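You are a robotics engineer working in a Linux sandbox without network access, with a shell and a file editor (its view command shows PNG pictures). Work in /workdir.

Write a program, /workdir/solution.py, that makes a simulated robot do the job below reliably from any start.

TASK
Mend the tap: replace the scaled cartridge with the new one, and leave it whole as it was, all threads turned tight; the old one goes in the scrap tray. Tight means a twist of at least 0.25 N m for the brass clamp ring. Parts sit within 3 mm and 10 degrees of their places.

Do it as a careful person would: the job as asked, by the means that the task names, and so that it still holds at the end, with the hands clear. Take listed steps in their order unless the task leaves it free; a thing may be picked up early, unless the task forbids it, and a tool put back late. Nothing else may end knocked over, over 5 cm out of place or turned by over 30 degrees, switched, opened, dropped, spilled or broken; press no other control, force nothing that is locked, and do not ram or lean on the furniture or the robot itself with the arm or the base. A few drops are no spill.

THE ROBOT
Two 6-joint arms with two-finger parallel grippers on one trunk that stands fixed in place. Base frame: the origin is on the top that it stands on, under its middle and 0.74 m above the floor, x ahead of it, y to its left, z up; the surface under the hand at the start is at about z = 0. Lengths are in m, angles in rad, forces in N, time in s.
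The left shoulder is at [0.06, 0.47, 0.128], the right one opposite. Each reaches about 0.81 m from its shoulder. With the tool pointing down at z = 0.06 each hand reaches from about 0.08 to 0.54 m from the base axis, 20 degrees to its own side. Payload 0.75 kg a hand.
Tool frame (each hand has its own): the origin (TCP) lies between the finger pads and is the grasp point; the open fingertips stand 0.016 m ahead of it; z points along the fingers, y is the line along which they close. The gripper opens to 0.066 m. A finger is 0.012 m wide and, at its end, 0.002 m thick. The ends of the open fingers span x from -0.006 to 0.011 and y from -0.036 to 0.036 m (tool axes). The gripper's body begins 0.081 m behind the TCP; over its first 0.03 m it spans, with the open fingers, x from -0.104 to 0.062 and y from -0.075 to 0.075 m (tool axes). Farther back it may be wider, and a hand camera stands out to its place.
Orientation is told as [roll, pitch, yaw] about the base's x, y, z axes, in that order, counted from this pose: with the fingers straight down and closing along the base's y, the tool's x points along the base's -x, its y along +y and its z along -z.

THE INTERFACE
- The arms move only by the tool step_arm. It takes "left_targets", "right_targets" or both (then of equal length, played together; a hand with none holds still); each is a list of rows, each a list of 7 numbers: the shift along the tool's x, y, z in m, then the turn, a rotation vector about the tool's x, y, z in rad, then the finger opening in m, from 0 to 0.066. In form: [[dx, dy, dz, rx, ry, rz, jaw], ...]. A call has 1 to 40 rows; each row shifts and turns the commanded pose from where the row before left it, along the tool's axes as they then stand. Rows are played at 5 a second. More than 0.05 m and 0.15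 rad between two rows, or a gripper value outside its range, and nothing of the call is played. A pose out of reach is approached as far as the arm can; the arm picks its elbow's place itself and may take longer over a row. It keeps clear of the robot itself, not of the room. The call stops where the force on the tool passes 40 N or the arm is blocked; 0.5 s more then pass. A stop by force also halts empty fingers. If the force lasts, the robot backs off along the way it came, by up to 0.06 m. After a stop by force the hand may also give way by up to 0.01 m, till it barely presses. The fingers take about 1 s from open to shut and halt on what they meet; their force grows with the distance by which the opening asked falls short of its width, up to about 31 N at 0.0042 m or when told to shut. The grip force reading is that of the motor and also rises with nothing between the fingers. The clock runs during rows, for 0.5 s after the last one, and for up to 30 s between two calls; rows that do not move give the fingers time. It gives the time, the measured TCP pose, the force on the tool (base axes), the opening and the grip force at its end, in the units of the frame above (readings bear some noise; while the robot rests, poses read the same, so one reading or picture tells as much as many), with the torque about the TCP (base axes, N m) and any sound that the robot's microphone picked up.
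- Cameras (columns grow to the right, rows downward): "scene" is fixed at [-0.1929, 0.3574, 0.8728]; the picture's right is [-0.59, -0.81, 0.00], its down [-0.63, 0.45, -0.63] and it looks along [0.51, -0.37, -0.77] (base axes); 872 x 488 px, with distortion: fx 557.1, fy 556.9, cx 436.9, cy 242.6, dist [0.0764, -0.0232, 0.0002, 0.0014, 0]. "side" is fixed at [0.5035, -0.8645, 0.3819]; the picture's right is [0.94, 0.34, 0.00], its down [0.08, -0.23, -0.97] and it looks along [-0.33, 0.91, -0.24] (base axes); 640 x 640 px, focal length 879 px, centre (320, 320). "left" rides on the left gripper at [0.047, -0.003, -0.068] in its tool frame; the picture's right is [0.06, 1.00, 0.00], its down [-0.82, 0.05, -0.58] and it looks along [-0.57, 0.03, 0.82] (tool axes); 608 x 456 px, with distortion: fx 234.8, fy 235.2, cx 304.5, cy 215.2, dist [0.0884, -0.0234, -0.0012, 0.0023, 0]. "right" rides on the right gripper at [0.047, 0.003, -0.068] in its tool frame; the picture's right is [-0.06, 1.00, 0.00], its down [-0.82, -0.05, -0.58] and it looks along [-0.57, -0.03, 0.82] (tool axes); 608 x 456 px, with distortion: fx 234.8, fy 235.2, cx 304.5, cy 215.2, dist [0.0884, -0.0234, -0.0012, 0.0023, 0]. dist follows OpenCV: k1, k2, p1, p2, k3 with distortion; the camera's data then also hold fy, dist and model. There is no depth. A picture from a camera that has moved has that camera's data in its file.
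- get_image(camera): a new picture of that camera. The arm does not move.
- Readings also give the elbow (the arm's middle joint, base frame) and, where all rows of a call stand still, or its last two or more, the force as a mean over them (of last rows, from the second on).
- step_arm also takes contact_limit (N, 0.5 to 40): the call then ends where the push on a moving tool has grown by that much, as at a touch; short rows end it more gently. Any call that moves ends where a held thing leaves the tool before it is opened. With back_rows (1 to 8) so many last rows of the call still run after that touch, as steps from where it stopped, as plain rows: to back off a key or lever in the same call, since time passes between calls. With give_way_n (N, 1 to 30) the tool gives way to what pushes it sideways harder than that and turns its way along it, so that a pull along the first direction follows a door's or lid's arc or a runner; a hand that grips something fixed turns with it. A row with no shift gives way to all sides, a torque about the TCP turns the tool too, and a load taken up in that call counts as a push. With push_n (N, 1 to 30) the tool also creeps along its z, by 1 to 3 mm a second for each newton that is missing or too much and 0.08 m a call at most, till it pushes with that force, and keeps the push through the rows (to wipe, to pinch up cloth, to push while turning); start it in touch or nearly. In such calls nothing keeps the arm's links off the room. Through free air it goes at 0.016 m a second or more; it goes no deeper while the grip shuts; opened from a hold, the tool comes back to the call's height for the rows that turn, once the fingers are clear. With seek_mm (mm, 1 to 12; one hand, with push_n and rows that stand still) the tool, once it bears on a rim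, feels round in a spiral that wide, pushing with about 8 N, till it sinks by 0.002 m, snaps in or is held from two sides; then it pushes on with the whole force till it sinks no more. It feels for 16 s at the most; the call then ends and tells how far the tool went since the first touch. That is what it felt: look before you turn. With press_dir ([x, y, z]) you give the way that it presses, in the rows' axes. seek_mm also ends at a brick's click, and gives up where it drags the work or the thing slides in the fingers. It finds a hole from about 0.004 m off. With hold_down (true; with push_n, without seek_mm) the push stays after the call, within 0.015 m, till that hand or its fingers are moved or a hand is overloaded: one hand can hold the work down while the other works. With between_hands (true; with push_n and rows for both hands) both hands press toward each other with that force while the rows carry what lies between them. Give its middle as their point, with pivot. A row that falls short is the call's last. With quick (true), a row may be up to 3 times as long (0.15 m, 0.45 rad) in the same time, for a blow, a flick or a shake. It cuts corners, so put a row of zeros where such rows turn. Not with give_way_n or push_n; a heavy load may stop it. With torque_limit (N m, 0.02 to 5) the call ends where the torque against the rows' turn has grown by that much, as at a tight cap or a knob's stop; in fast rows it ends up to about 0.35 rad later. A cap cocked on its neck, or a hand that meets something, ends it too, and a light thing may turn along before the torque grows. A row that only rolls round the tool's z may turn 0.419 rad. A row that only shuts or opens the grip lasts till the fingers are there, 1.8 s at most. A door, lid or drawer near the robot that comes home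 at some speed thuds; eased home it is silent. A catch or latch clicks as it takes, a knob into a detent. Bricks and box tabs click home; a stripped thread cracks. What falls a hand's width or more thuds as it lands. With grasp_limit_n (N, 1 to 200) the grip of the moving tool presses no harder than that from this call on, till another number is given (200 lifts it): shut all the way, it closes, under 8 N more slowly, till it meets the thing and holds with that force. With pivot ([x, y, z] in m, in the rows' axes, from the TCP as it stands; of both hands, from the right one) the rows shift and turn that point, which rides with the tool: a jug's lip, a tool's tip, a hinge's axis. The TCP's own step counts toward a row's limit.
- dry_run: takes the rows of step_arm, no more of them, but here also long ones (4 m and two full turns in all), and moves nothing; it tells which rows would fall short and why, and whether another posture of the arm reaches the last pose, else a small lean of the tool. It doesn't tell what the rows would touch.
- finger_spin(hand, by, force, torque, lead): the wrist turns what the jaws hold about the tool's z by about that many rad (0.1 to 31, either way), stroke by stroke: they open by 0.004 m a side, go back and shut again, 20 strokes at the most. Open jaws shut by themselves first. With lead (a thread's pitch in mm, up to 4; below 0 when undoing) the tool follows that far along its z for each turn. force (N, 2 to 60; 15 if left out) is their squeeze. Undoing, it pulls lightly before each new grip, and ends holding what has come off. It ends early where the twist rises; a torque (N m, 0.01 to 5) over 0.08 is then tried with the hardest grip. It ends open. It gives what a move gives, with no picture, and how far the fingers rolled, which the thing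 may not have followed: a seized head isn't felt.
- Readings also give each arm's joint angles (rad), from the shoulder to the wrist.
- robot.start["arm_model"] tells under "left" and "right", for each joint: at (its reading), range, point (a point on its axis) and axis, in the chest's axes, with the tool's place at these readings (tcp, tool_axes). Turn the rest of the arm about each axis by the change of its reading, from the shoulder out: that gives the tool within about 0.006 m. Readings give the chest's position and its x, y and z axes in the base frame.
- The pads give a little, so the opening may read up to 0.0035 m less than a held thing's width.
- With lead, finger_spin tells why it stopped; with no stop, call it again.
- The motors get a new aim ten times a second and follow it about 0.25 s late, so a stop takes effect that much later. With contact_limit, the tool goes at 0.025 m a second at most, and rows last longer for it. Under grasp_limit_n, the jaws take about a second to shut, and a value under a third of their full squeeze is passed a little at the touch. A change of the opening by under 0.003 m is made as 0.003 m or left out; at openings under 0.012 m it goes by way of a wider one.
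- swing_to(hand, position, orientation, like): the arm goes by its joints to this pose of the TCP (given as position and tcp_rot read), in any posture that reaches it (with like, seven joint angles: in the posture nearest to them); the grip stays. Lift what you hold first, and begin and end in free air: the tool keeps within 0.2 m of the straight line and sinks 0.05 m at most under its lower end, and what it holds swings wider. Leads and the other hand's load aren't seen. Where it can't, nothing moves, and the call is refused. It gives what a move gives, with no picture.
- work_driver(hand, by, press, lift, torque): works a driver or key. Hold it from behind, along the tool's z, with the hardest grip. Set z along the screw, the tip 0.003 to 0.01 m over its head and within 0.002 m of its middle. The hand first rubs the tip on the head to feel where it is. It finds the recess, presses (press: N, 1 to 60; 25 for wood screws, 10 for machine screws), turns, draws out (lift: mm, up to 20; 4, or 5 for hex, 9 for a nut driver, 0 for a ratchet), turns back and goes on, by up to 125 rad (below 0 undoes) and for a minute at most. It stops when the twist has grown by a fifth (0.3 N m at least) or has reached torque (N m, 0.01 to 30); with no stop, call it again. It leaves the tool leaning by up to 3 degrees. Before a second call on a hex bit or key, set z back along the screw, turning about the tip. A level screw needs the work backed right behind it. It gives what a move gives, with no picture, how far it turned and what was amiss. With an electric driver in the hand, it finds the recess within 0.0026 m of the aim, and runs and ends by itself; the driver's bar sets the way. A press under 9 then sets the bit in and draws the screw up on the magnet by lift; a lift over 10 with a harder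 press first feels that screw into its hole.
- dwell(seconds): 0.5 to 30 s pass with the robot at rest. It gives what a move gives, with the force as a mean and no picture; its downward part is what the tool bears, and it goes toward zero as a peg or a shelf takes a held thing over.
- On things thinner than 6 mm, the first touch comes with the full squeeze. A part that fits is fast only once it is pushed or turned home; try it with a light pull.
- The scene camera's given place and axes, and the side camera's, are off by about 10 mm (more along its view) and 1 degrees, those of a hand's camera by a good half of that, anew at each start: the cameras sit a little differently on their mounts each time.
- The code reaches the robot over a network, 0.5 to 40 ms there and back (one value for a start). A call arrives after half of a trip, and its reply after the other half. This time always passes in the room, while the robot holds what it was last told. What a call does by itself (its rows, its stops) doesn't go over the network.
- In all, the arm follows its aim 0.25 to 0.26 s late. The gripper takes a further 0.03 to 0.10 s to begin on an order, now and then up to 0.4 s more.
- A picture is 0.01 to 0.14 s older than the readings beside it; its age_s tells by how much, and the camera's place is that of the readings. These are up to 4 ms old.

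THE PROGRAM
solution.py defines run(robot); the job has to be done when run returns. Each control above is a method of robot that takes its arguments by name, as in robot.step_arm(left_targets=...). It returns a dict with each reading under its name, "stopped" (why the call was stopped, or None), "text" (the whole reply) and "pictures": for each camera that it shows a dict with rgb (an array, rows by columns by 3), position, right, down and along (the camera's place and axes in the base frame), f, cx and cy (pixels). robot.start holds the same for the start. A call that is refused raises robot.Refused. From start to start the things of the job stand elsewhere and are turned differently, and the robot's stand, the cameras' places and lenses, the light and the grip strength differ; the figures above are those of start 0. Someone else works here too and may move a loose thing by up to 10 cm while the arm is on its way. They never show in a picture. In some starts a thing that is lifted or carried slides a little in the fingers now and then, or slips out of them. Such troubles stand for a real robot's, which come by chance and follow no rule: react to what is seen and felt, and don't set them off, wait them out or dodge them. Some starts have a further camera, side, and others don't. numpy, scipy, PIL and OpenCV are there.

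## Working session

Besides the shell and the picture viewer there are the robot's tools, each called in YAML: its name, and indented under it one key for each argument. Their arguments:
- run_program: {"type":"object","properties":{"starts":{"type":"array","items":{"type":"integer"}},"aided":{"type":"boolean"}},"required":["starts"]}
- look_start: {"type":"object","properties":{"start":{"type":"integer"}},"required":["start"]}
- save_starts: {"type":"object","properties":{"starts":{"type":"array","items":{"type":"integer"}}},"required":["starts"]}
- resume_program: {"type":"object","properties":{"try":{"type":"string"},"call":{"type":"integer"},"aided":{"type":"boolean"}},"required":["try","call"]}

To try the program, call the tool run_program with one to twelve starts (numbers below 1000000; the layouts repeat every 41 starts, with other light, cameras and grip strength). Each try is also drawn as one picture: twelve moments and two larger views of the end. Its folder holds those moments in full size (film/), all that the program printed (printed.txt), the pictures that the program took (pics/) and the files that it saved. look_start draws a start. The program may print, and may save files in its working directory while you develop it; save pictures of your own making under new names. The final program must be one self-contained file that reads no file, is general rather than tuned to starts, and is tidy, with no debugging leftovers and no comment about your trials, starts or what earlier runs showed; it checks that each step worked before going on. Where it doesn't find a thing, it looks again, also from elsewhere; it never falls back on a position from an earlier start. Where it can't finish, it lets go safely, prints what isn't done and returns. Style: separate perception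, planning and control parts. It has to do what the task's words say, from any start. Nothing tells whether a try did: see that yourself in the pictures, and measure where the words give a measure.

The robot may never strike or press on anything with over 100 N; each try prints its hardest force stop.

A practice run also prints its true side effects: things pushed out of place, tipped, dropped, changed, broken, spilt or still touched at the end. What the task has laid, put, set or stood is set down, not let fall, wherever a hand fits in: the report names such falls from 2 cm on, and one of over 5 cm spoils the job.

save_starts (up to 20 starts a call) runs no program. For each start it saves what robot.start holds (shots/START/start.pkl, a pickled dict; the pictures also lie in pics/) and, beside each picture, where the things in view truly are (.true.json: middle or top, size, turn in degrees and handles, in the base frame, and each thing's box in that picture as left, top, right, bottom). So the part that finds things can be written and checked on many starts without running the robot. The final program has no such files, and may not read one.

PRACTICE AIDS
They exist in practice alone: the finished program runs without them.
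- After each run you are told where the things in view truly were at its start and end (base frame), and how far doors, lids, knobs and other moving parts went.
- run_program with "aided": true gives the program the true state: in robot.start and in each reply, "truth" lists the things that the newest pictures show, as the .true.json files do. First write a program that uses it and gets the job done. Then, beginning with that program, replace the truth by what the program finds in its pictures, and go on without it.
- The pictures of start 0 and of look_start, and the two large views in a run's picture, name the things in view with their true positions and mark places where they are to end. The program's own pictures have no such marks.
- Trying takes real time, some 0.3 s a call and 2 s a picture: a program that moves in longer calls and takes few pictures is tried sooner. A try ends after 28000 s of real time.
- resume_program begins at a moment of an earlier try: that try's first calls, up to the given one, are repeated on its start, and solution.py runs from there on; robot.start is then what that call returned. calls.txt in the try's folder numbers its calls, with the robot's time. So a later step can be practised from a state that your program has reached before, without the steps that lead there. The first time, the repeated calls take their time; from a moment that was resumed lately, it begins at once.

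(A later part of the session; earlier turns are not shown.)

```bash
cd /workdir && cat src/3*
```

```text
# ---------------------------------------------------------------------------------------------
# Perception
# ---------------------------------------------------------------------------------------------

FOUND = 0.25                                      # the least score of a true fit

Fit = namedtuple('Fit', 'pose score seen information')   # seen is the share of the outline that shows
Prior = namedtuple('Prior', 'pivot spread')   # standard deviations of a twist in the pivot's frame


def prior(pivot, shifts, turns):
    """A prior with its shifts given in mm and its turns in degrees."""
    return Prior(pivot, np.r_[np.multiply(shifts, MM), np.multiply(turns, DEG)])


def sample(image, pixels):
    """The image's values at an array of pixels that has two or three dimensions."""
    grid = np.float32(pixels).reshape(len(pixels), -1, 2)
    values = cv2.remap(image, grid, None, cv2.INTER_LINEAR, borderMode=cv2.BORDER_REPLICATE)
    return values.reshape(pixels.shape[:-1] + image.shape[2:])


def finger_points(opening, side):
    return (FINGER + opening / 2 * Y) * [1, side, 1]


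class Picture:
    """A hand camera's picture, in colours that make the table a neutral 1."""

    def __init__(self, data, pose, table_colour):
        self.pose = pose
        self.focal = np.array([data['f'], data.get('fy', data['f'])])
        self.centre = np.array([data['cx'], data['cy']])
        self.lens = np.array(data.get('dist', np.zeros(5)), float)
        self.colours = cv2.GaussianBlur(np.float32(data['rgb']) / np.float32(table_colour), (0, 0), 0.6)
        self.free = np.zeros(self.colours.shape[:2], np.uint8)
        self.free[3:-3, 3:-3] = 1

    @property
    def eye(self):
        return self.pose[:3, 3]

    def project(self, points):
        x, y, z = np.moveaxis(transform(inverse(self.pose), points), -1, 0)
        z = np.maximum(z, 0.3 * np.hypot(x, y) + 1e-6)
        x, y = x / z, y / z
        r = np.minimum(x * x + y * y, 3.2)
        k1, k2, p1, p2, k3 = self.lens
        gain = 1 + r * (k1 + r * (k2 + r * k3))
        return self.centre + self.focal * np.stack([x * gain + 2 * p1 * x * y + p2 * (r + 2 * x * x),
                                                    y * gain + 2 * p2 * x * y + p1 * (r + 2 * y * y)], -1)

    def on_level(self, pixels, height):
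        """Where the rays through these pixels meet a level plane."""
        matrix = np.array([[self.focal[0], 0, self.centre[0]], [0, self.focal[1], self.centre[1]], [0, 0, 1]])
        plane = cv2.undistortPointsIter(np.reshape(np.float64(pixels), (-1, 1, 2)), matrix, self.lens,
                                        None, None, (3, 30, 1e-9))[:, 0]
        rays = np.c_[plane, np.ones(len(plane))] @ self.pose[:3, :3].T
        return self.eye + rays * ((height - self.eye[2]) / np.minimum(rays[:, 2], -1e-3))[:, None]

    def shows(self, pixels):
        return sample(self.free, pixels) > 0

    def _blank(self, polygon, margin, filled=True):
        polygon = np.int32(np.round(polygon))
        cv2.polylines(self.free, [polygon], True, 0, 2 * margin + 1)
        if filled:
            cv2.fillPoly(self.free, [polygon], 0)

    def blank_fingers(self, tool, opening):
        for side in (-1, 1):
            back, tip, toe, face = self.project(transform(tool, finger_points(opening, side)))
            base = tip + 0.7 * (back - tip) + (0, -12 if opening < 0.03 else 0)
            self._blank([tip + 9 * (back - tip), tip, toe, toe + 4 * (face - toe),
                         self.centre + (side * 2000, 2000)], 3)
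            if opening < 0.05:
                self._blank([base, base + (side * 600, 0), base + (side * 600, 600)], 3)

    def without(self, shape, pose, margin=3):
        """The same picture with a shape blanked out; of flat solids on the table, only the rims."""
        picture = copy(self)
        picture.free = self.free.copy()
        for solid in shape:
            points = transform(pose, solid.vertices)
            picture._blank(cv2.convexHull(np.float32(self.project(points)))[:, 0], margin, points[:, 2].max() > 15 * MM)
        return picture

    def without_others(self, things, sought):
        picture = self
        for thing in things:
            if thing is not sought and thing.doubt <= CLOSE:
                picture = picture.without(thing.bulk, thing.pose)
        return picture

    def contrast(self, inner, outer, tints):
        """How well the step in colour between two pixels fits an edge with this tint."""
        step = sample(self.colours, inner) - sample(self.colours, outer)
        return np.where(tints.any(-1), dot(step, np.float32(tints)), 0.7 * norm(step))

    def edges_near(self, pixels, normals, tints, reach):
        """The offset of the best edge along each normal, and its contrast."""
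        offsets = np.arange(-reach - 0.5, reach + 0.6, 0.5)
        line = pixels[:, None] + normals[:, None] * offsets[:, None]
        along, half = (normals[:, ::-1] * [1, -1])[:, None], 0.8 * normals[:, None]
        strength = np.mean([self.contrast(line + k * along - half, line + k * along + half, tints[:, None])
                            for k in (-1, 0, 1)], 0)
        before, here, after = strength[:, :-2], strength[:, 1:-1], strength[:, 2:]
        peaks = np.where((here >= before) & (here > after), here, 0)
        best = np.arange(len(pixels)), np.argmax(np.sqrt(peaks.clip(0)) * (1 - 0.6 * (offsets[1:-1] / reach)**2), 1)
        shift = 0.25 * (before - after) / np.minimum(before - 2 * here + after, -1e-9)
        return offsets[1:-1][best[1]] + shift[best].clip(-0.5, 0.5), peaks[best]


class Matcher:
    """Fits a shape to pictures, starting from a guess of its pose."""

    def __init__(self, pictures, shape, guess, belief, tracer=outline_of):
        self.pictures, self.shape, self.guess, self.belief, self.tracer = pictures, shape, guess, belief, tracer
        self.in_pivot = inverse(belief.pivot) @ guess

    def pose(self, twist):
        return self.belief.pivot @ motion(twist) @ self.in_pivot

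    def outlines(self, twist):
        """For each picture, the outline in the pivot's frame."""
        for picture in self.pictures:
            outline = self.tracer(self.shape, transform(inverse(self.pose(twist)), picture.eye))
            if len(outline.points):
                yield picture, outline._replace(points=transform(self.in_pivot, outline.points),
                                                normals=outline.normals @ self.in_pivot[:3, :3].T)

    def pixels(self, picture, points, twist):
        return picture.project(transform(self.belief.pivot @ motion(twist), points))

    def doubt(self, twists):
        return 0.004 * np.sum((twists / self.belief.spread)**2, -1)

    def scores(self, around, steps, band):
        """How well each step from a twist fits, judged across a band along the edges."""
        total, count, expected = 0, 0, 0
        for picture, outline in self.outlines(around):
            every = slice(None, None, max(1, len(outline.points) // 60))
            across = outline.normals * np.minimum(band, outline.depths)[:, None]
            points = np.array([outline.points - across, outline.points + across])[:, every]
            pixels, slopes = jacobian(lambda step: self.pixels(picture, points, around + step), 6)
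            inner, outer = [(np.float32(steps) @ np.float32(slope.reshape(-1, 6).T)).reshape(len(steps), -1, 2)
                            + np.float32(start) for start, slope in zip(pixels, slopes)]
            shown = picture.shows(inner) & picture.shows(outer)
            total += np.sum(shown * np.tanh(4 * picture.contrast(inner, outer, outline.tints[every])), 1)
            count += shown.sum(1)
            expected += points.shape[1]
        return total / (count + 0.25 * expected + 1) - self.doubt(around + steps)

    def promise(self):
        """A quick, rough score."""
        steps = np.random.default_rng(0).normal(size=(200, 6)) * self.belief.spread
        return self.scores(np.zeros(6), steps, 5 * MM).max()

    def search(self, widest, keep):
        """Promising twists, found by sampling ever closer round the best so far."""
        random = np.random.default_rng(0)
        points = np.vstack([outline.points for _, outline in self.outlines(np.zeros(6))])
        effect = np.r_[1, 1, 1, [np.sqrt(np.mean(norm(np.cross(axis, points))**2)) for axis in np.eye(3)]]
        finest = 1.2 * min(norm(p.eye - self.guess[:3, 3]) / p.focal[0] for p in self.pictures)
        spread, twists = self.belief.spread, np.zeros((1, 6))
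        band = np.clip(0.6 * np.max(spread * effect), finest, widest)
        while True:
            count = int(np.clip(6 * np.prod(1 + 1.5 * spread * effect / band), 100, 12000 // len(twists)))
            steps = np.r_[np.zeros((1, 6)), random.normal(size=(count, 6))] * spread
            scores = np.concatenate([self.scores(around, steps, band) for around in twists])
            tried = (twists[:, None] + steps).reshape(-1, 6)[np.argsort(-scores)[:300]]
            twists = tried[:0]
            while len(tried) and len(twists) < keep:
                twists = np.r_[twists, tried[:1]]
                tried = tried[norm((tried - tried[0]) * effect) > band]
            if band <= finest:
                return twists
            spread = np.minimum(self.belief.spread, 0.7 * band / effect)
            band = max(band / 2, finest)

    def refine(self, twist):
        """Pulls the outline onto the nearest edges."""
        stiffness = np.diag(self.belief.spread**-2.0)
        for reach in (4, 3, 2, 2):
            matches, count = [], 0
            for picture, outline in self.outlines(twist):
                count += len(outline.points)
                pixels = self.pixels(picture, outline.points, twist)
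                normals = unit(self.pixels(picture, outline.points + 0.1 * MM * outline.normals, twist) - pixels)
                shown = picture.shows(pixels)
                if shown.any():
                    points, pixels, normals = outline.points[shown], pixels[shown], normals[shown]
                    offsets, strength = picture.edges_near(pixels, normals, outline.tints[shown], reach)
                    matches.append((picture, points, pixels + offsets[:, None] * normals, normals, strength))
            if not matches:
                return Fit(self.guess, 0.0, 0, 0 * stiffness)
            trust = np.tanh(np.concatenate([match[4] for match in matches]) / 0.12)
            for scale in (0.6 * reach, 0.4 * reach, 0.3 * reach):
                misses, slopes = jacobian(lambda step: np.concatenate([
                    np.sum((self.pixels(picture, points, twist + step) - targets) * normals, 1)
                    for picture, points, targets, normals, _ in matches]), 6)
                weights = trust / (1 + (misses / scale)**2)**2
                information = slopes.T @ (slopes * weights[:, None])
                twist = twist - np.linalg.solve(information + stiffness,
                                                slopes.T @ (weights * misses) + stiffness @ twist)
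        score = np.sum(trust * np.exp(-(misses / 0.9)**2)) / (len(trust) + 5)
        return Fit(self.pose(twist), score - self.doubt(twist), len(trust) / count, information)

    def fit(self, widest=6 * MM, keep=4):
        """The best fit; its score runs from about 0 to 1."""
        return best_of(map(self.refine, self.search(widest, keep)))


def best_of(fits):
    return max(fits, key=lambda fit: fit.score, default=Fit(np.eye(4), 0.0, 0, np.zeros((6, 6))))


def refit(pictures, shape, pose, pivot, shifts, turns, widest=4 * MM):
    """The best fit near a pose; the leeway is in mm and degrees, in the pivot's frame."""
    return Matcher(pictures, shape, pose, prior(pivot, shifts, turns)).fit(widest, keep=3)


def finger_outline(opening, eye):
    points, normals = [], []
    for side in (-1, 1):
        corners = finger_points(opening, side)
        for start, end, shares in ((1, 0, np.linspace(0.08, 1, 22)), (1, 2, np.linspace(0.25, 0.75, 6)),
                                   (2, 3, np.linspace(0.05, 1, 26))):
            step = corners[end] - corners[start]
            points.append(corners[start] + np.outer(shares, step))
            normal = unit(np.cross(step, points[-1] - eye))
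            normals.append(normal * np.sign(normal @ (corners[start] - corners.mean(0)))[:, None])
    count = sum(map(len, points))
    return Outline(np.vstack(points), np.vstack(normals), np.tile(DARK, (count, 1)), np.full(count, 5 * MM))


def find_mount(shots, nominal, table_colour):
    """The camera's true pose in the tool frame, from the open fingers' silhouette."""
    backlit = dict(shots[0], rgb=np.percentile([shot['rgb'] for shot in shots], 70, axis=0))
    fit = Matcher([Picture(backlit, nominal, table_colour)], OPEN, np.eye(4),
                  prior(nominal, (6, 6, 6), (0.5, 0.5, 0.5)), finger_outline).fit(3 * MM, keep=6)
    return inverse(fit.pose) @ nominal, fit.score


def find_table_colour(shots):
    """The commonest light, greyish colour in the part of the pictures beyond the fingertips."""
    pixels = np.float32([shot['rgb'][:len(shot['rgb']) // 3:3, ::3] for shot in shots]).reshape(-1, 3)
    pixels = pixels[(pixels.min(1) > 60) & (pixels.max(1) < 252)]
    hues = np.log(pixels[:, [0, 2]] / pixels[:, [1]])
    centre = np.median(hues, 0)
    for reach in (0.15, 0.1, 0.06, 0.04):
        alike = norm(hues - centre) < reach
        centre = np.median(hues[alike], 0) if alike.any() else centre
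    return np.median(pixels[alike] if alike.any() else pixels, 0)


def spots(picture, tint, count=25):
    """The pixels and strengths of small spots of a colour."""
    channel = picture.colours @ np.float32(tint)
    blobs = np.max([cv2.GaussianBlur(channel, (0, 0), size) - cv2.GaussianBlur(channel, (0, 0), 2.2 * size)
                    for size in (1.4, 2.8)], 0)
    rows, columns = np.nonzero((blobs == cv2.dilate(blobs, np.ones((7, 7)))) & (blobs > 0.012) & (picture.free > 0))
    best = np.argsort(-blobs[rows, columns])[:count]
    return np.c_[columns, rows][best], blobs[rows, columns][best]


def dot_pairs(picture, height, count=3):
    """Level poses at which the lever's red and blue dot may lie, the likeliest first."""
    (reds, red_strength), (blues, blue_strength) = spots(picture, RED), spots(picture, BLUE)
    if not len(reds) or not len(blues):
        return []
    reds, blues = picture.on_level(reds, height)[:, None], picture.on_level(blues, height)[None]
    merit = np.minimum.outer(red_strength, blue_strength) * np.exp(-((norm(reds - blues) - DOT_SPACING) / (4 * MM))**2)
    best = np.unravel_index(np.argsort(-merit, axis=None)[:count], merit.shape)
    return [upright(middle, np.arctan2(span[1], span[0]))
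            for middle, span, value in zip((reds + blues)[best] / 2, (blues - reds)[best], merit[best]) if value > 0.008]


def sight_tap(picture):
    """The whole tap in a picture whose pose may be off by some degrees."""
    return best_of(Matcher([picture], WHOLE_TAP, dots @ frame(-DOTS_ON_TAP), prior(dots, (4, 4, 6), (3, 3, 6))).fit(8 * MM)
< truncated lines 284-309 >
...ts) @ camera @ seen.tap_in_camera) @ dots)
            for seen in sightings])

    state = np.zeros(len(spread))
    for scale in (1e4, 300, 100, 30, 10, 6, 6):
        miss, slopes = jacobian(lambda step: misses(state + step), len(state))
        errors = np.sum(miss.reshape(-1, 6)**2, 1)
        weights = np.repeat(1 / (1 + errors / scale), 6)
        state -= np.linalg.solve(slopes.T @ (slopes * weights[:, None]) + np.diag(spread**-2),
                                 slopes.T @ (weights * miss) + state / spread**2)
    return (*unpack(state), np.sum(errors < 25))


def align(kinematics, taps):
    """The waists' offsets at which both arms see the tap in one place, and how far it stays apart."""
    def turned_taps(angles):
        return [turn(arm.axes[0] * angle, arm.points[0]) @ tap for arm, angle, tap in zip(kinematics, angles, taps)]

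    def misses(angles):
        first, second = turned_taps(angles)
        return np.r_[twist_of(inverse(first) @ second)[[0, 1, 5]] / (MM, MM, 0.4 * DEG), angles / (1.5 * DEG)]

    miss, slopes = jacobian(misses, 2)
    angles = -np.linalg.lstsq(slopes, miss, rcond=None)[0]
    return angles, turned_taps(angles), norm(misses(angles))


def mosaic(pictures, measure, height=0.0):
    """For each cell at this height, the sum of a measure over the pictures that show it, and their count."""
    total, count, points = 0, 0, GRID + height * Z
    for picture in pictures:
        pixels = picture.project(points)
        shown = picture.shows(pixels) & (norm((points - picture.eye)[..., :2]) < 1.3 * picture.eye[2])
        total, count = total + shown * sample(np.float32(measure(picture)), pixels), count + shown
    return total, count


def smooth(picture):
    grey = cv2.GaussianBlur(np.log(picture.colours.mean(-1) + 0.1), (0, 0), 0.8)
    return cv2.erode(np.uint8(np.hypot(cv2.Sobel(grey, -1, 1, 0), cv2.Sobel(grey, -1, 0, 1)) < 0.28), None) > 0


def like_table(picture):
    grey = np.maximum(picture.colours.mean(-1), 0.05)
    return smooth(picture) & (grey > 0.45) & (cv2.blur(norm(picture.colours / grey[..., None] - 1), (5, 5)) < 0.11)


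def clear_table(pictures, things):
    """The cells that are bare table or are taken up by one of these things."""
    votes, count = mosaic(pictures, like_table)
    clear = (votes >= 1.5) & (votes >= 0.6 * count)
    for thing in things:
        points = transform(thing.pose, thing.skin)
        clear |= widened(footprint(points), 0.012 + 0.25 * points[:, 2].max()) > 0
    _, labels, stats, _ = cv2.connectedComponentsWithStats(np.uint8(depth_in(clear) > 0.015))
    return widened(labels == 1 + np.argmax(stats[1:, cv2.CC_STAT_AREA]), 0.016) > 0


def places_by_colour(pictures, thing, region, count=4):
    """Places in the region where the pictures show a patch of the thing's size and colour."""
    total, views = map(np.float32, mosaic(pictures, lambda picture: (picture.colours - 1) @ np.float32(thing.tint), thing.middle[2]))
    inner, outer = (cv2.GaussianBlur(total, (0, 0), size) / (cv2.GaussianBlur(views, (0, 0), size) + 0.2)
                    for size in np.multiply((0.6, 1.5), thing.radius / CELL))
    patch = inner - outer
    peaks = region & (patch == widened(patch, 0.7 * thing.radius))
    return GRID[peaks][np.argsort(-patch[peaks])[:count]]


def edge_maps(picture, reach):
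    """For twelve directions, how clearly an edge that faces that way passes within reach of each pixel."""
    right, down = (cv2.Sobel(picture.colours, -1, *order, scale=1 / 8) for order in ((1, 0), (0, 1)))
    tensor = dot(right, right) - dot(down, down) + 2j * dot(right, down)
    strength, facing = np.tanh(np.sqrt(np.abs(tensor)) / 0.035) * picture.free, np.angle(tensor) / 2
    near = cv2.getStructuringElement(cv2.MORPH_ELLIPSE, (2 * reach + 1, 2 * reach + 1))
    maps = np.array([cv2.dilate(np.float32(strength * np.cos(facing - angle)**12), near)
                     for angle in np.arange(12) * np.pi / 12])
    return (maps - 0.6 * maps.mean(0) - 0.12) * picture.free


def edge_scores(picture, maps, shape, pose, shifts):
    """How well the shape's outline meets edges, for each of some small shifts of its pose."""
    outline = outline_of(shape, transform(inverse(pose), picture.eye))
    outline = outline.only(slice(None, None, len(outline.points) // 40 + 1))
    points = transform(pose, outline.points)
    across = picture.project(transform(pose, outline.points + 0.1 * MM * outline.normals)) - picture.project(points)
    facing = np.int32(np.round(np.arctan2(across[:, 1], across[:, 0]) * 12 / np.pi)) % 12
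    columns, rows = np.moveaxis(np.int32(picture.project(points + shifts[:, None]) + 0.5), -1, 0)
    return maps[facing, rows.clip(0, maps.shape[1] - 1), columns.clip(0, maps.shape[2] - 1)].mean(1)


def poses_by_edges(pictures, part, cells, floor, count=16):
    """Distinct poses, resting on one of these cells, at which the part's outline meets most edges."""
    rests = [part.resting(attitude) for attitude in part.attitudes()]
    places, tiles = GRID[cells] + np.outer(floor[cells], Z), np.argwhere(cells) // 30 @ [len(GRID), 1]
    total, views = np.zeros((len(rests), len(places))), np.zeros(len(places))
    for picture in pictures:
        maps = edge_maps(picture, max(1, round(2.2 * MM * picture.focal[0] / picture.eye[2])))
        shown = picture.shows(picture.project(GRID + part.radius * Z))[cells]
        views += shown
        for tile in np.unique(tiles[shown]):
            chosen = np.flatnonzero(shown & (tiles == tile))
            middle = places[chosen].mean(0)
            total[:, chosen] += [edge_scores(picture, maps, part.shape, frame(middle) @ rest, places[chosen] - middle)
                                 for rest in rests]
    scores, axes, poses = total / (views + 1.5), np.array(rests)[:, :3, 2], []
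    while len(poses) < count and scores.max(initial=0) > 0:
        rest, place = np.unravel_index(np.argmax(scores), scores.shape)
        poses.append(frame(places[place]) @ rests[rest])
        near = norm(places - places[place]) < 10 * MM
        scores[:, near] *= 0.85 * (axes @ axes[rest] < 0.75)[:, None]
    return poses


def best_views(pictures, points, count=3):
    """The pictures that show most of these points, from closest by."""
    shares = {picture: picture.shows(picture.project(points)).mean() for picture in pictures}
    showing = [picture for picture in pictures if shares[picture] > 0.3]
    return sorted(showing, key=lambda picture: norm(picture.eye - points.mean(0)) / shares[picture]**2)[:count]


def merit(fit):
    """The fit's score with the unseen share of its outline counted as a poor match."""
    return fit.seen * fit.score + (1 - fit.seen) * 0.15


def climb(pictures, thing, fit):
    """Fits again and again from the last fit, as long as that gets better."""
    for _ in range(5):
        again = refit(pictures, thing.shape, fit.pose, frame(transform(fit.pose, thing.heart)), *np.multiply(thing.leeway, 0.6))
        if merit(again) < merit(fit) + 0.01:
            break
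        fit = again
    return fit


def fits_from(pictures, thing, guesses):
    """The few best fits that grow out of many rough guesses; one that dips into the table scores less."""
    matchers = []
    for guess in guesses:
        showing = best_views(pictures, transform(guess, thing.skin[::len(thing.skin) // 60]))
        if len(showing) > 1:
            matchers.append(Matcher(showing, thing.shape, guess, prior(frame(transform(guess, thing.heart)), *thing.leeway)))
    rough = [(matcher.pictures, matcher.fit(keep=2)) for matcher in sorted(matchers, key=Matcher.promise)[-16:]]
    rough.sort(key=lambda pair: -merit(pair[1]))
    fits = []
    while rough and len(fits) < 4:
        showing, fit = rough[0]
        rough = [pair for pair in rough if np.abs(transform(pair[1].pose - fit.pose, thing.middle + [[0, 0, 0], 0.01 * Z])).max() > 3 * MM]
        fit = climb(showing, thing, fit)
        sunk = max(-transform(fit.pose, thing.skin)[:, 2].min() - 4 * MM, 0)
        fits.append(fit._replace(score=merit(fit) - 10 * sunk))
    return fits


def rummage(pictures, thing, region):
    """The best fit of a coloured thing anywhere in the region."""
    places, rests = places_by_colour(pictures, thing, region), map(thing.resting, thing.attitudes())
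    return best_of(fits_from(pictures, thing, [frame(place) @ rest for place, rest in product(places, rests)]))


def rummage_on_table(pictures, part, region, floor):
    """The best fit of a part that has come to rest in any way anywhere in the region."""
    def grounded(fit):
        points = transform(fit.pose, part.skin)
        return fit._replace(score=fit.score - 10 * max(np.min(points[:, 2] - floor[cells_of(points)]) - 4 * MM, 0))

    votes, count = mosaic(pictures, like_table, 10 * MM)
    cells = region & (widened(votes < 0.6 * count, part.radius) > 0)
    return best_of(map(grounded, fits_from(pictures, part, poses_by_edges(pictures, part, cells, floor))))


def covered_score(pictures, bench, part, pose):
    """How well the tap's edges show where the part, in this pose, would hide them."""
    tap = bench.tap.pose
    cover = placed(part.shape, inverse(tap) @ pose)

    def covered(shape, eye):
        outline = outline_of(shape, eye)
        return outline.only(np.any([solid.hides(outline.points, eye) for solid in cover], 0))

    return Matcher(pictures, bench.tap_shape(), tap, prior(tap, (1.5, 1.5, 1), (0.1, 0.1, 0.5)), covered).refine(np.zeros(6)).score


def rummage_on_tap(pictures, bench, part):
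    """The best fit of a part that has fallen back onto the tap and may hang askew."""
    guesses = [raised(bench.seat(part), height) @ frame(part.middle) @ attitude @ frame(-part.middle)
               for height in np.arange(0, part.entry + 20 * MM, 10 * MM)
               for attitude in part.attitudes() if lean_of(attitude) < 65 * DEG]
    return best_of(fit for fit in fits_from(pictures, part, guesses)
                   if transform(fit.pose, part.middle)[2] > transform(part.seat, part.middle)[2] - 4 * MM
                   and fit.score > covered_score(pictures, bench, part, fit.pose))


def locate(pictures, bench, thing, region):
    """The best fit of a thing in a region, among the other things."""
    pictures_without = [picture.without_others(bench.things, thing) for picture in pictures]
    if thing not in bench.parts:
        return rummage(pictures_without, thing, region)
    fits = [rummage_on_table(pictures_without, thing, region, bench.floor())]
    if region[cells_of(bench.tap.pose[:3, 3])]:
        fits.append(rummage_on_tap(pictures, bench, thing))
    fit = best_of(fits)
    if thing is bench.dome:                       # its turn does not show, so it is taken to have kept it
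        return fit._replace(pose=fit.pose @ turn(yaw_of(inverse(fit.pose) @ thing.pose) * Z))
    return fit


def levelled(pose, point, height=0.0):
    """The upright pose at this height that has a point of its axis where the given pose has it."""
    return upright(transform(pose, point) * [1, 1, 0] + height * Z, yaw_of(pose))


def refit_in_place(pictures, bench, thing, pose):
    """A thing that lies in this pose, though it may have shifted a little; the tap with the parts on it."""
    if thing is not bench.tap:
        return refit(pictures, thing.shape, pose, frame(transform(pose, thing.middle)), (3, 3, 1), (0.7, 0.7, 2))
    shape = bench.tap_shape()
    top = (max(solid.vertices[:, 2].max() for solid in shape) - 10 * MM) * Z
    guess = levelled(pose, top)
    return refit(pictures, shape, guess, guess @ frame(top), (2.5, 2.5, 1), (0.4, 0.4, 1.5))


def refit_height(picture, bench, part):
    """A cartridge that stands in the tap, home or with its lug on the rim."""
    guess = bench.seat(part) @ frame(3.5 * MM * Z)
    neck = placed(TAP_BODY + NECK, inverse(guess) @ bench.tap.pose, traced=False)
    return refit([picture], part.shape[:2] + neck, guess, guess, (1, 1, 4), (0.3, 0.3, 0.1))


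def refit_offered(pictures, part):
    """A part that the other hand holds out."""
    return refit(pictures, part.shape, part.pose, frame(part.centre), (3, 3, 3), (2, 2, 2))


def refit_held(picture, part, tool):
    """The part in the fingers, where it was gripped or else where it has slid to."""
    pivot = tool @ frame(PINCH)
    kept = refit([picture], part.shape, part.pose, pivot, (1, 1, 1), (0.5, 1, 1.5), 2 * MM)
    slid = refit([picture], part.shape, part.pose, pivot, (4, 1, 5), (1, 8, 5))
    return slid if slid.score > kept.score + 0.05 else kept


def blueness(picture, pixels):
    red, _, blue = np.moveaxis(sample(picture.colours, pixels), -1, 0)
    return np.clip(4 * (blue - red) / (blue + red + 1e-6), 0, 1)


def is_blue(pictures, part, pose):
    """Whether the part's body looks blue, which tells the two cartridges apart."""
    body = transform(pose, 0.85 * part.shape[0].vertices + 0.15 * part.middle)
    return np.mean([blueness(picture, picture.project(body)) for picture in pictures]) > 0.4


def lug_angle(pictures, part, pose):
    """The turn about its axis that brings the lug onto the blue bump in a cartridge's silhouette."""
    angles = np.arange(0, 360, 4) * DEG
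    probes = np.array([[(19.5 * np.cos(a), 19.5 * np.sin(a), z) for z in range(21, 36, 2)] for a in angles]) * MM
    evidence = 0
    for picture in pictures:
        seen = refit([picture], part.shape[:2], pose, pose @ frame(part.middle), (1.5, 1.5, 1), (1, 1, 0.1), 2 * MM).pose
        pixels = picture.project(transform(seen, probes))
        evidence += np.mean(picture.without(part.shape[:3], seen, 0).shows(pixels) * (blueness(picture, pixels) - 0.5), 1)
    return angles[np.argmax(sum(np.roll(evidence, shift) for shift in range(-2, 3)))]


def refit_part(pictures, part, guess):
    """The exact pose of a part, with the new cartridge's lug."""
    fit = refit(pictures, part.shape, guess, guess @ frame(part.middle), (4, 4, 4), (5, 5, 4), 5 * MM)
    if part.tint is BLUE:
        pose = fit.pose @ turn(lug_angle(pictures, part, fit.pose) * Z)
        fit = refit(pictures, part.shape, pose, pose @ frame(part.middle), (1, 1, 1), (1, 1, 6), 2 * MM)
    if lean_of(fit.pose) < 3 * DEG:
        return fit._replace(pose=levelled(fit.pose, part.middle, fit.pose[2, 3]))
    return fit


def study(pictures, bench, thing):
    """The exact pose of a thing that lies roughly where it is believed to, from close pictures taken round it."""
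    if thing not in bench.parts:
        rough = best_of(fits_from(pictures, thing, [thing.pose]))
        return refit_in_place(pictures, bench, thing, rough.pose) if rough.score > FOUND else rough
    rough = locate(pictures, bench, thing, norm((GRID - thing.centre)[..., :2]) < 0.03 + 0.09 * thing.is_long * bench.clear)
    if rough.score < FOUND or (thing is bench.old and is_blue(pictures, thing, rough.pose)):
        return best_of([])
    return refit_part(pictures, thing, rough.pose)
```

```bash
cd /workdir && sed -n 280,312p src/3*; cat src/4*
```

```text
def sight_tap(picture):
    """The whole tap in a picture whose pose may be off by some degrees."""
    return best_of(Matcher([picture], WHOLE_TAP, dots @ frame(-DOTS_ON_TAP), prior(dots, (4, 4, 6), (3, 3, 6))).fit(8 * MM)
                   for dots in dot_pairs(picture, DOTS_ON_TAP[2]))


Sighting = namedtuple('Sighting', 'joints tap_in_camera weight')


def sighting(joints, picture, fit):
    """A fit of the whole tap as a measurement of the pose of its dots in the camera's frame."""
    dots = inverse(picture.pose) @ fit.pose @ frame(DOTS_ON_TAP)
    scatter = np.linalg.inv(3 * fit.information + np.eye(6)) + np.diag(np.repeat([0.3 * MM, 0.08 * DEG], 3)**2)
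    return Sighting(joints, dots, np.linalg.cholesky(np.linalg.inv(scatter)).T)


def calibrate(kinematics, mount, sightings, tap):
    """The joints' offsets, the camera's mount and the tap's pose that explain the sightings."""
    spread = np.r_[np.multiply((1.5, 0.4, 0.4, 3, 3, 3, 0.4, 0.4, 0.3), DEG), 0.4 * MM, 0.4 * MM, 0.4 * MM, 1, 1, 1]

    def unpack(state):
        return (state[:6], frame(state[9:12]) @ turn(state[6:9], FINGER[1, 2] * Z) @ mount,
                tap @ upright((*state[12:14], 0), state[14]))

    def misses(state):
        offsets, camera, stand = unpack(state)
        dots = stand @ frame(DOTS_ON_TAP)
        return np.concatenate([
            seen.weight @ twist_of(inverse(kinematics.forward(seen.joints + offsets) @ camera @ seen.tap_in_camera) @ dots)
            for seen in sightings])

    state = np.zeros(len(spread))


# ---------------------------------------------------------------------------------------------
# Planning
# ---------------------------------------------------------------------------------------------

ROW_TIME = 0.2
LEAST_BEND, EASY_BEND = 17 * DEG, 50 * DEG        # of the elbow; a stretched arm is hard to steer
JOINT_MARGIN = 6 * DEG
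TRUNK, SHOULDER = 0.03, 0.09                      # their radii
MEETING = np.array([0.22, 0, 0.3])                # where one hand passes a part to the other
LOW_TRAVEL = 0.085                                # above any loose part
TALL = 0.28


def in_reach(kinematics, pose, bend=LEAST_BEND):
    joints = kinematics.inverse(pose)
    low, high = kinematics.limits.T
    return (joints[2] > bend and abs(joints[3]) < 110 * DEG and joints[4] > 20 * DEG
            and np.all((joints > low + JOINT_MARGIN) & (joints < high - JOINT_MARGIN)))


def outward(kinematics, point):
    """The level direction from the shoulder to the point."""
    return unit((point - kinematics.shoulder) * [1, 1, 0])


def hand_pose(kinematics, point, lean=0.0, roll=0.0, sideways=0.0, in_tool=(0, 0, 0)):
    """The tool's pose with a point of its own frame at the given point.

    The fingers point down, leaning away from the shoulder and sideways, and the wrist is rolled
    anticlockwise from its middle.
    """
    out = outward(kinematics, point)
    axes = (rotation(np.arctan2(out[1], out[0]) * Z) @ rotation(sideways * X) @ rotation(-lean * Y)
            @ rotation(roll * Z) @ HAND_DOWN[:3, :3])
    return frame(point - axes @ in_tool, axes)


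def leaned_into_reach(kinematics, pose, point=None, bend=LEAST_BEND):
    """The pose, leaned outward about a point no more than the arm needs to reach it."""
    point = pose[:3, 3] if point is None else point
    axis = np.cross(outward(kinematics, point), Z)
    for lean in np.arange(0, 80, 2) * DEG:
        leaned = turn(axis * lean, point) @ pose
        if kinematics.inverse(leaned)[2] > bend:
            return leaned
    raise NoWay('a place is out of reach')


def path_between(kinematics, start, end, speed):
    """Joint angles, row by row, along a straight line; the wrist rolls within its range."""
    first, last = (kinematics.forward(np.r_[joints[:5], 0]) for joints in (start, end))
    step = twist_of(inverse(first) @ last)
    count = int(max(norm(step[:3]) / (speed * ROW_TIME), (norm(step[3:]) + abs(end[5] - start[5])) / 0.11)) + 1
    even = np.arange(1, count + 1) / count
    shares = (even + even**2 * (3 - 2 * even)) / 2
    return [np.r_[kinematics.inverse(between(first, last, share))[:5], start[5] + share * (end[5] - start[5])]
            for share in shares]


def rest_pose(kinematics):
    return next(vantage_points(kinematics, 0))


def vantage_points(kinematics, attempt):
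    """Poses high over the arm's half of the table; other ones for each attempt."""
    side = np.sign(kinematics.shoulder[1])
    for y, lean, roll in ((0.42, 0, 0), (0.42, 0, 110), (0.42, 0, -110), (0.17, 0, -110), (0.17, 25, 0), (0.17, 0, 110)):
        point = np.array([0.255 - 0.03 * attempt, side * (y + 0.03 * attempt), 0.32])
        yield leaned_into_reach(kinematics, hand_pose(kinematics, point, lean * DEG, side * (roll + 25 * attempt) * DEG))


def views_of_tap(kinematics, tap, attempt):
    """Poses from which the camera sees the lever's dots and the plate, with the wrist well varied."""
    point = transform(tap, 0.11 * Z)
    for lean, sideways, roll in DEG * np.array([
            (0, 0, -120), (15, 0, -60), (10, 18, -20), (0, 0, 20), (10, -18, 60), (0, 0, 110), (20, 10, 145),
            (15, 15, 80), (-10, -10, 0), (10, -15, -40), (10, 15, -90), (15, -10, -145),
            (20, -15, 120), (0, 10, 45), (20, 5, -110), (0, -10, -75)]):
        pose = hand_pose(kinematics, point, lean, roll * (1 - 0.1 * attempt), sideways, in_tool=MM * np.array([12, 0, 135]))
        yield leaned_into_reach(kinematics, pose, point, bend=0.45)


def views_of(kinematics, relief, point, distance, twist):
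    """Poses with the point in clear view beyond the fingertips, from five sides."""
    leans = np.array([0, 20, -20, 40, -40]) * DEG
    ways = sorted(product(np.arange(0, 0.2, 0.015), leans, leans), key=lambda way: way[0] + 0.15 * np.hypot(*way[1:]))
    for roll in np.arange(-2, 3) * 70 * DEG + twist:
        for extra, lean, sideways in ways:
            pose = hand_pose(kinematics, point, lean, roll, sideways, in_tool=(0.01, 0, distance + extra))
            pose = leaned_into_reach(kinematics, pose, point)
            if in_reach(kinematics, pose) and relief.gap(kinematics, pose, hand_skin(OPEN), wide=True) > 0.015:
                yield pose
                break


def backed_off(kinematics, tool, distance=45 * MM):
    return leaned_into_reach(kinematics, tool @ frame(-distance * Z))


def peeking(kinematics, relief, tool, height):
    """The tool raised and set aside, so that the camera sees past its load to the place below."""
    for shift in (45 * MM, 30 * MM, 15 * MM, 0):
        pose = leaned_into_reach(kinematics, frame(height * Z - shift * unit(tool[:3, 0] * [1, 1, 0])) @ tool)
        if relief.gap(kinematics, pose, hand_skin(OPEN), wide=True) > 0.005:
            break
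    return pose


class Relief:
    """How high each cell of the table is built up. Unknown things are taken to be tall, and to lean back."""

    def __init__(self, bench, leave_out=None):
        front = np.maximum.accumulate(np.where(bench.clear, GRID[..., 0], -1), axis=0)
        heights = np.where(bench.clear, 0, widened(np.minimum(1.7 * (GRID[..., 0] - front), TALL), 12 * MM))
        heights[norm(GRID) < TRUNK] = 1
        for shoulder in bench.shoulders:
            heights[norm((GRID - shoulder)[..., :2]) < SHOULDER] = TALL
        for thing in bench.things:
            if thing.pose is not None and thing is not leave_out:
                points = transform(thing.pose, thing.skin)
                np.maximum.at(heights, cells_of(points), points[:, 2])
        self.exact = cv2.morphologyEx(heights, cv2.MORPH_CLOSE, None)
        self.wide, self.snags = widened(self.exact, 12 * MM), bench.snags

    def gap(self, kinematics, tool, points, wide=False):
        """How far the forearm and these points of the tool frame stay above everything."""
        joints = kinematics.chain(kinematics.inverse(tool))[1]
        points = np.vstack([transform(tool, points), np.linspace(joints[2], joints[4], 20) - 0.05 * Z])
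        return np.min(points[:, 2] - (self.wide if wide else self.exact)[cells_of(points)])


# How the hand travels: its speed, how far it stays above the table and above things, and its
# rise in a row. A load is carried slowly and no higher than it has to be.
Gait = namedtuple('Gait', 'speed height margin climb')
EMPTY, LADEN = Gait(0.12, LOW_TRAVEL, 12 * MM, 0), Gait(0.06, 0, 18 * MM, 16 * MM)


def route(kinematics, relief, start, goal, points, gait):
    """Joint angles, row by row, from above the start to above the goal, that keep these points of the tool frame clear."""
    def lack(pose):
        return max(gait.height - transform(pose, points)[:, 2].min(),
                   gait.margin - relief.gap(kinematics, pose, points, wide=True))

    low, high = sorted([start[2, 3], goal[2, 3]])
    ends = [kinematics.like(raised(pose, low - pose[2, 3]), kinematics.inverse(pose)) for pose in (start, goal)]
    path = [ends[0], *path_between(kinematics, *ends, gait.speed)]
    track = list(map(kinematics.forward, path))
    rows = np.arange(len(track))
    slopes = gait.climb * np.maximum(np.abs(rows - rows[:, None]) - 1, 0)
    for detour in np.outer((0, 0.05, 0.1), np.sin(np.pi * rows / rows[-1])):
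        needs = np.r_[start[2, 3], np.zeros(len(rows) - 2), goal[2, 3]]
        with suppress(NoWay):
            while needs.max() < high + 0.32:
                heights = np.max(needs - slopes, 1)
                way = [leaned_into_reach(kinematics, frame((ahead, 0, height - pose[2, 3])) @ pose)
                       for pose, ahead, height in zip(track, detour, heights)]
                lacks = np.array(list(map(lack, way)))
                if lacks.max() <= 0:
                    return list(map(kinematics.like, way, path))
                needs = np.where(lacks > 0, heights + lacks + 2 * MM, needs)
    raise NoWay('there is no clear way')


class Grip(namedtuple('Grip', 'cost pose width spare', defaults=[18 * MM])):
    """The tool's pose in a part's frame, the part's width there, and how much wider the fingers open."""

    @property
    def opening(self):
        return min(OPEN, self.width + self.spare)

    @property
    def skin(self):
        return hand_skin(self.opening)


# A goal is a pose for a part with its cost; a plan adds the grip and all the costs of the way.
Goal = namedtuple('Goal', 'cost pose')
Plan = namedtuple('Plan', 'cost grip pose')


def cheapest(options):
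    return min(options, key=lambda option: option.cost, default=Plan(np.inf, None, None))


def grips_at(part, site, cost):
    """The grips from all round a site."""
    for pitch in np.arange(-180, 180, 10) * DEG:
        pose = site.pose @ turn(pitch * Y) @ HAND_DOWN @ frame(-PINCH)
        x, y, z = transform(inverse(pose), part.skin).T
        bulge = np.abs(y[(np.abs(x - PINCH[0]) < 11 * MM) & (z < 17 * MM)]).max() - site.width / 2
        if bulge < 4 * MM and z.min() > -55 * MM:
            yield Grip(cost + (bulge > 0.5 * MM) + 8 * max(x.max() - part.radius, 0) + 3 * np.abs(y).max(), pose, site.width)


@cache
def body_grips(part, hold):
    return [grip for azimuth in np.arange(0, 360, 15) * DEG
            for grip in grips_at(part, Site(upright(hold * Z, azimuth), 2 * part.radius), 0)]


@cache
def all_grips(part):
    """All the ways to grip a part; each also with the mere fingertips and little room to spare."""
    grips = [grip for hold in sorted({part.table_hold, part.tap_hold}) for grip in body_grips(part, hold)]
    grips += [grip for site in part.sites for grip in grips_at(part, site, 2 + 30 * norm(site.pose[:3, 3] - part.heart))]
    return grips + [Grip(grip.cost + 1.5, grip.pose @ frame(-4 * MM * Z), grip.width, 9 * MM) for grip in grips]


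def slant(tool):
    """The cost of the tool's lean; it counts double where the fingers do not close level."""
    return (lean_of(tool @ HAND_DOWN)**2 + tool[2, 1]**2) / (30 * DEG)**2


def strain(kinematics, relief, tool, points):
    """The cost of holding the tool there; it is infinite out of reach or too close to something."""
    above = raised(tool, 35 * MM)
    if not (in_reach(kinematics, tool) and in_reach(kinematics, above) and relief.gap(kinematics, tool, points) > 1.5 * MM):
        return np.inf
    stretch = max(1 - kinematics.inverse(above)[2] / EASY_BEND, 0)
    snags = sum(norm(twist_of(inverse(tool) @ snag) * np.repeat([25, 1], 3)) < 0.5 for snag in relief.snags)
    cramped = relief.gap(kinematics, tool, points, wide=True) < 0
    return slant(tool) + 6 * stretch**2 + 0.06 * kinematics.inverse(tool)[5]**2 + 0.5 * cramped + snags


def plan_delivery(kinematics, relief, grip, goals, most_lean=np.pi, bound=np.inf):
    """The cheapest goal for a part in this grip; those that cannot beat the bound are passed over."""
    best = cheapest([])
    for cost, pose in goals:
        if lean_of(pose @ grip.pose @ HAND_DOWN) <= most_lean and cost + slant(pose @ grip.pose) < min(best.cost, bound, 20):
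            best = cheapest([best, Plan(cost + strain(kinematics, relief, pose @ grip.pose, grip.skin), grip, pose)])
    return best


def plan_pick(kinematics, relief, part, grips, sequel):
    """The cheapest grip on the part where it lies. The sequel gives the cost of what follows, up to a bound."""
    best = cheapest([])
    for grip in sorted(grips, key=lambda grip: grip.cost + slant(part.pose @ grip.pose)):
        if grip.cost + slant(part.pose @ grip.pose) >= min(best.cost, 10):
            break
        cost = grip.cost + strain(kinematics, relief, part.pose @ grip.pose, grip.skin)
        if cost < best.cost:
            best = cheapest([best, Plan(cost + sequel(grip, best.cost - cost), grip, part.pose)])
    return best


@cache
def standing_grips(part):
    """The grips in which a part can be stood on the table, the cheapest first."""
    grips = [grip._replace(cost=grip.cost + slant(part.rests[0] @ grip.pose)) for grip in all_grips(part)]
    return sorted((grip for grip in grips
                   if grip.cost < 5 and transform(part.rests[0] @ grip.pose, grip.skin)[:, 2].min() > 2.5 * MM),
                  key=lambda grip: grip.cost)


def plan_handover(giver, taker, part, held):
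    """A pose in mid-air at which the taker gets a grip on the part that can stand it up."""
    hand, across = KDTree(transform(held.pose, held.skin)), unit(taker.shoulder - giver.shoulder)
    best = cheapest([])
    for grip in standing_grips(part):
        if grip.cost + 1.5 >= best.cost:
            break
        if np.isfinite(hand.query(transform(grip.pose, grip.skin), distance_upper_bound=9 * MM)[0]).any():
            continue
        facing = Rotation.align_vectors([across], [(held.pose - grip.pose)[:3, 2]])[0].as_matrix()
        for spin in np.arange(0, 360, 15) * DEG:
            pose = frame(MEETING, rotation(spin * across) @ facing) @ frame(-part.middle)
            hands = (giver, pose @ held.pose), (taker, pose @ grip.pose)
            total = grip.cost + 0.15 * sum(slant(tool) for _, tool in hands)
            if total < best.cost and all(in_reach(arm, tool @ frame(-back * Z)) for arm, tool in hands for back in (0, 0.1)):
                best = Plan(total, grip, pose)
    return best


def spun_round(point, pose):
    return [upright(point, yaw) @ pose for yaw in np.arange(0, 360, 30) * DEG]


def parking_goals(kinematics, relief, part, rests, wish):
    """Ways to lay the part on the table with room all round it, close to a wished place."""
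    room, headroom = depth_in(relief.exact < 2 * MM), depth_in(relief.exact < LOW_TRAVEL)
    span = norm((GRID - kinematics.shoulder)[..., :2])
    handy = (span > 0.2) & (span < 0.5) & (GRID[..., 0] > 0.08) & (norm(GRID) > 0.16)
    costs = np.where(handy, 50 * np.maximum(0.065 - room, 0) + 30 * np.maximum(0.12 - headroom, 0)
                     + 5 * norm(GRID - wish), np.inf)
    goals = []
    for _ in range(4):
        cell = np.unravel_index(np.argmin(costs), costs.shape)
        goals += [Goal(costs[cell] + 6 * (rank > 0), pose)
                  for rank, rest in enumerate(rests) for pose in spun_round(GRID[cell], rest)
                  if room[cells_of(transform(pose, part.skin))].min() > 0.02]
        costs[norm(GRID - GRID[cell]) < 0.05] = np.inf
    return goals


def hops():
    """Level offsets at which to try a fit, the nearest first."""
    yield np.zeros(3)
    for radius, count in ((1.4 * MM, 6), (2.8 * MM, 10)):
        for angle in np.arange(count) * 2 * np.pi / count:
            yield radius * rotation(angle * Z) @ X
```

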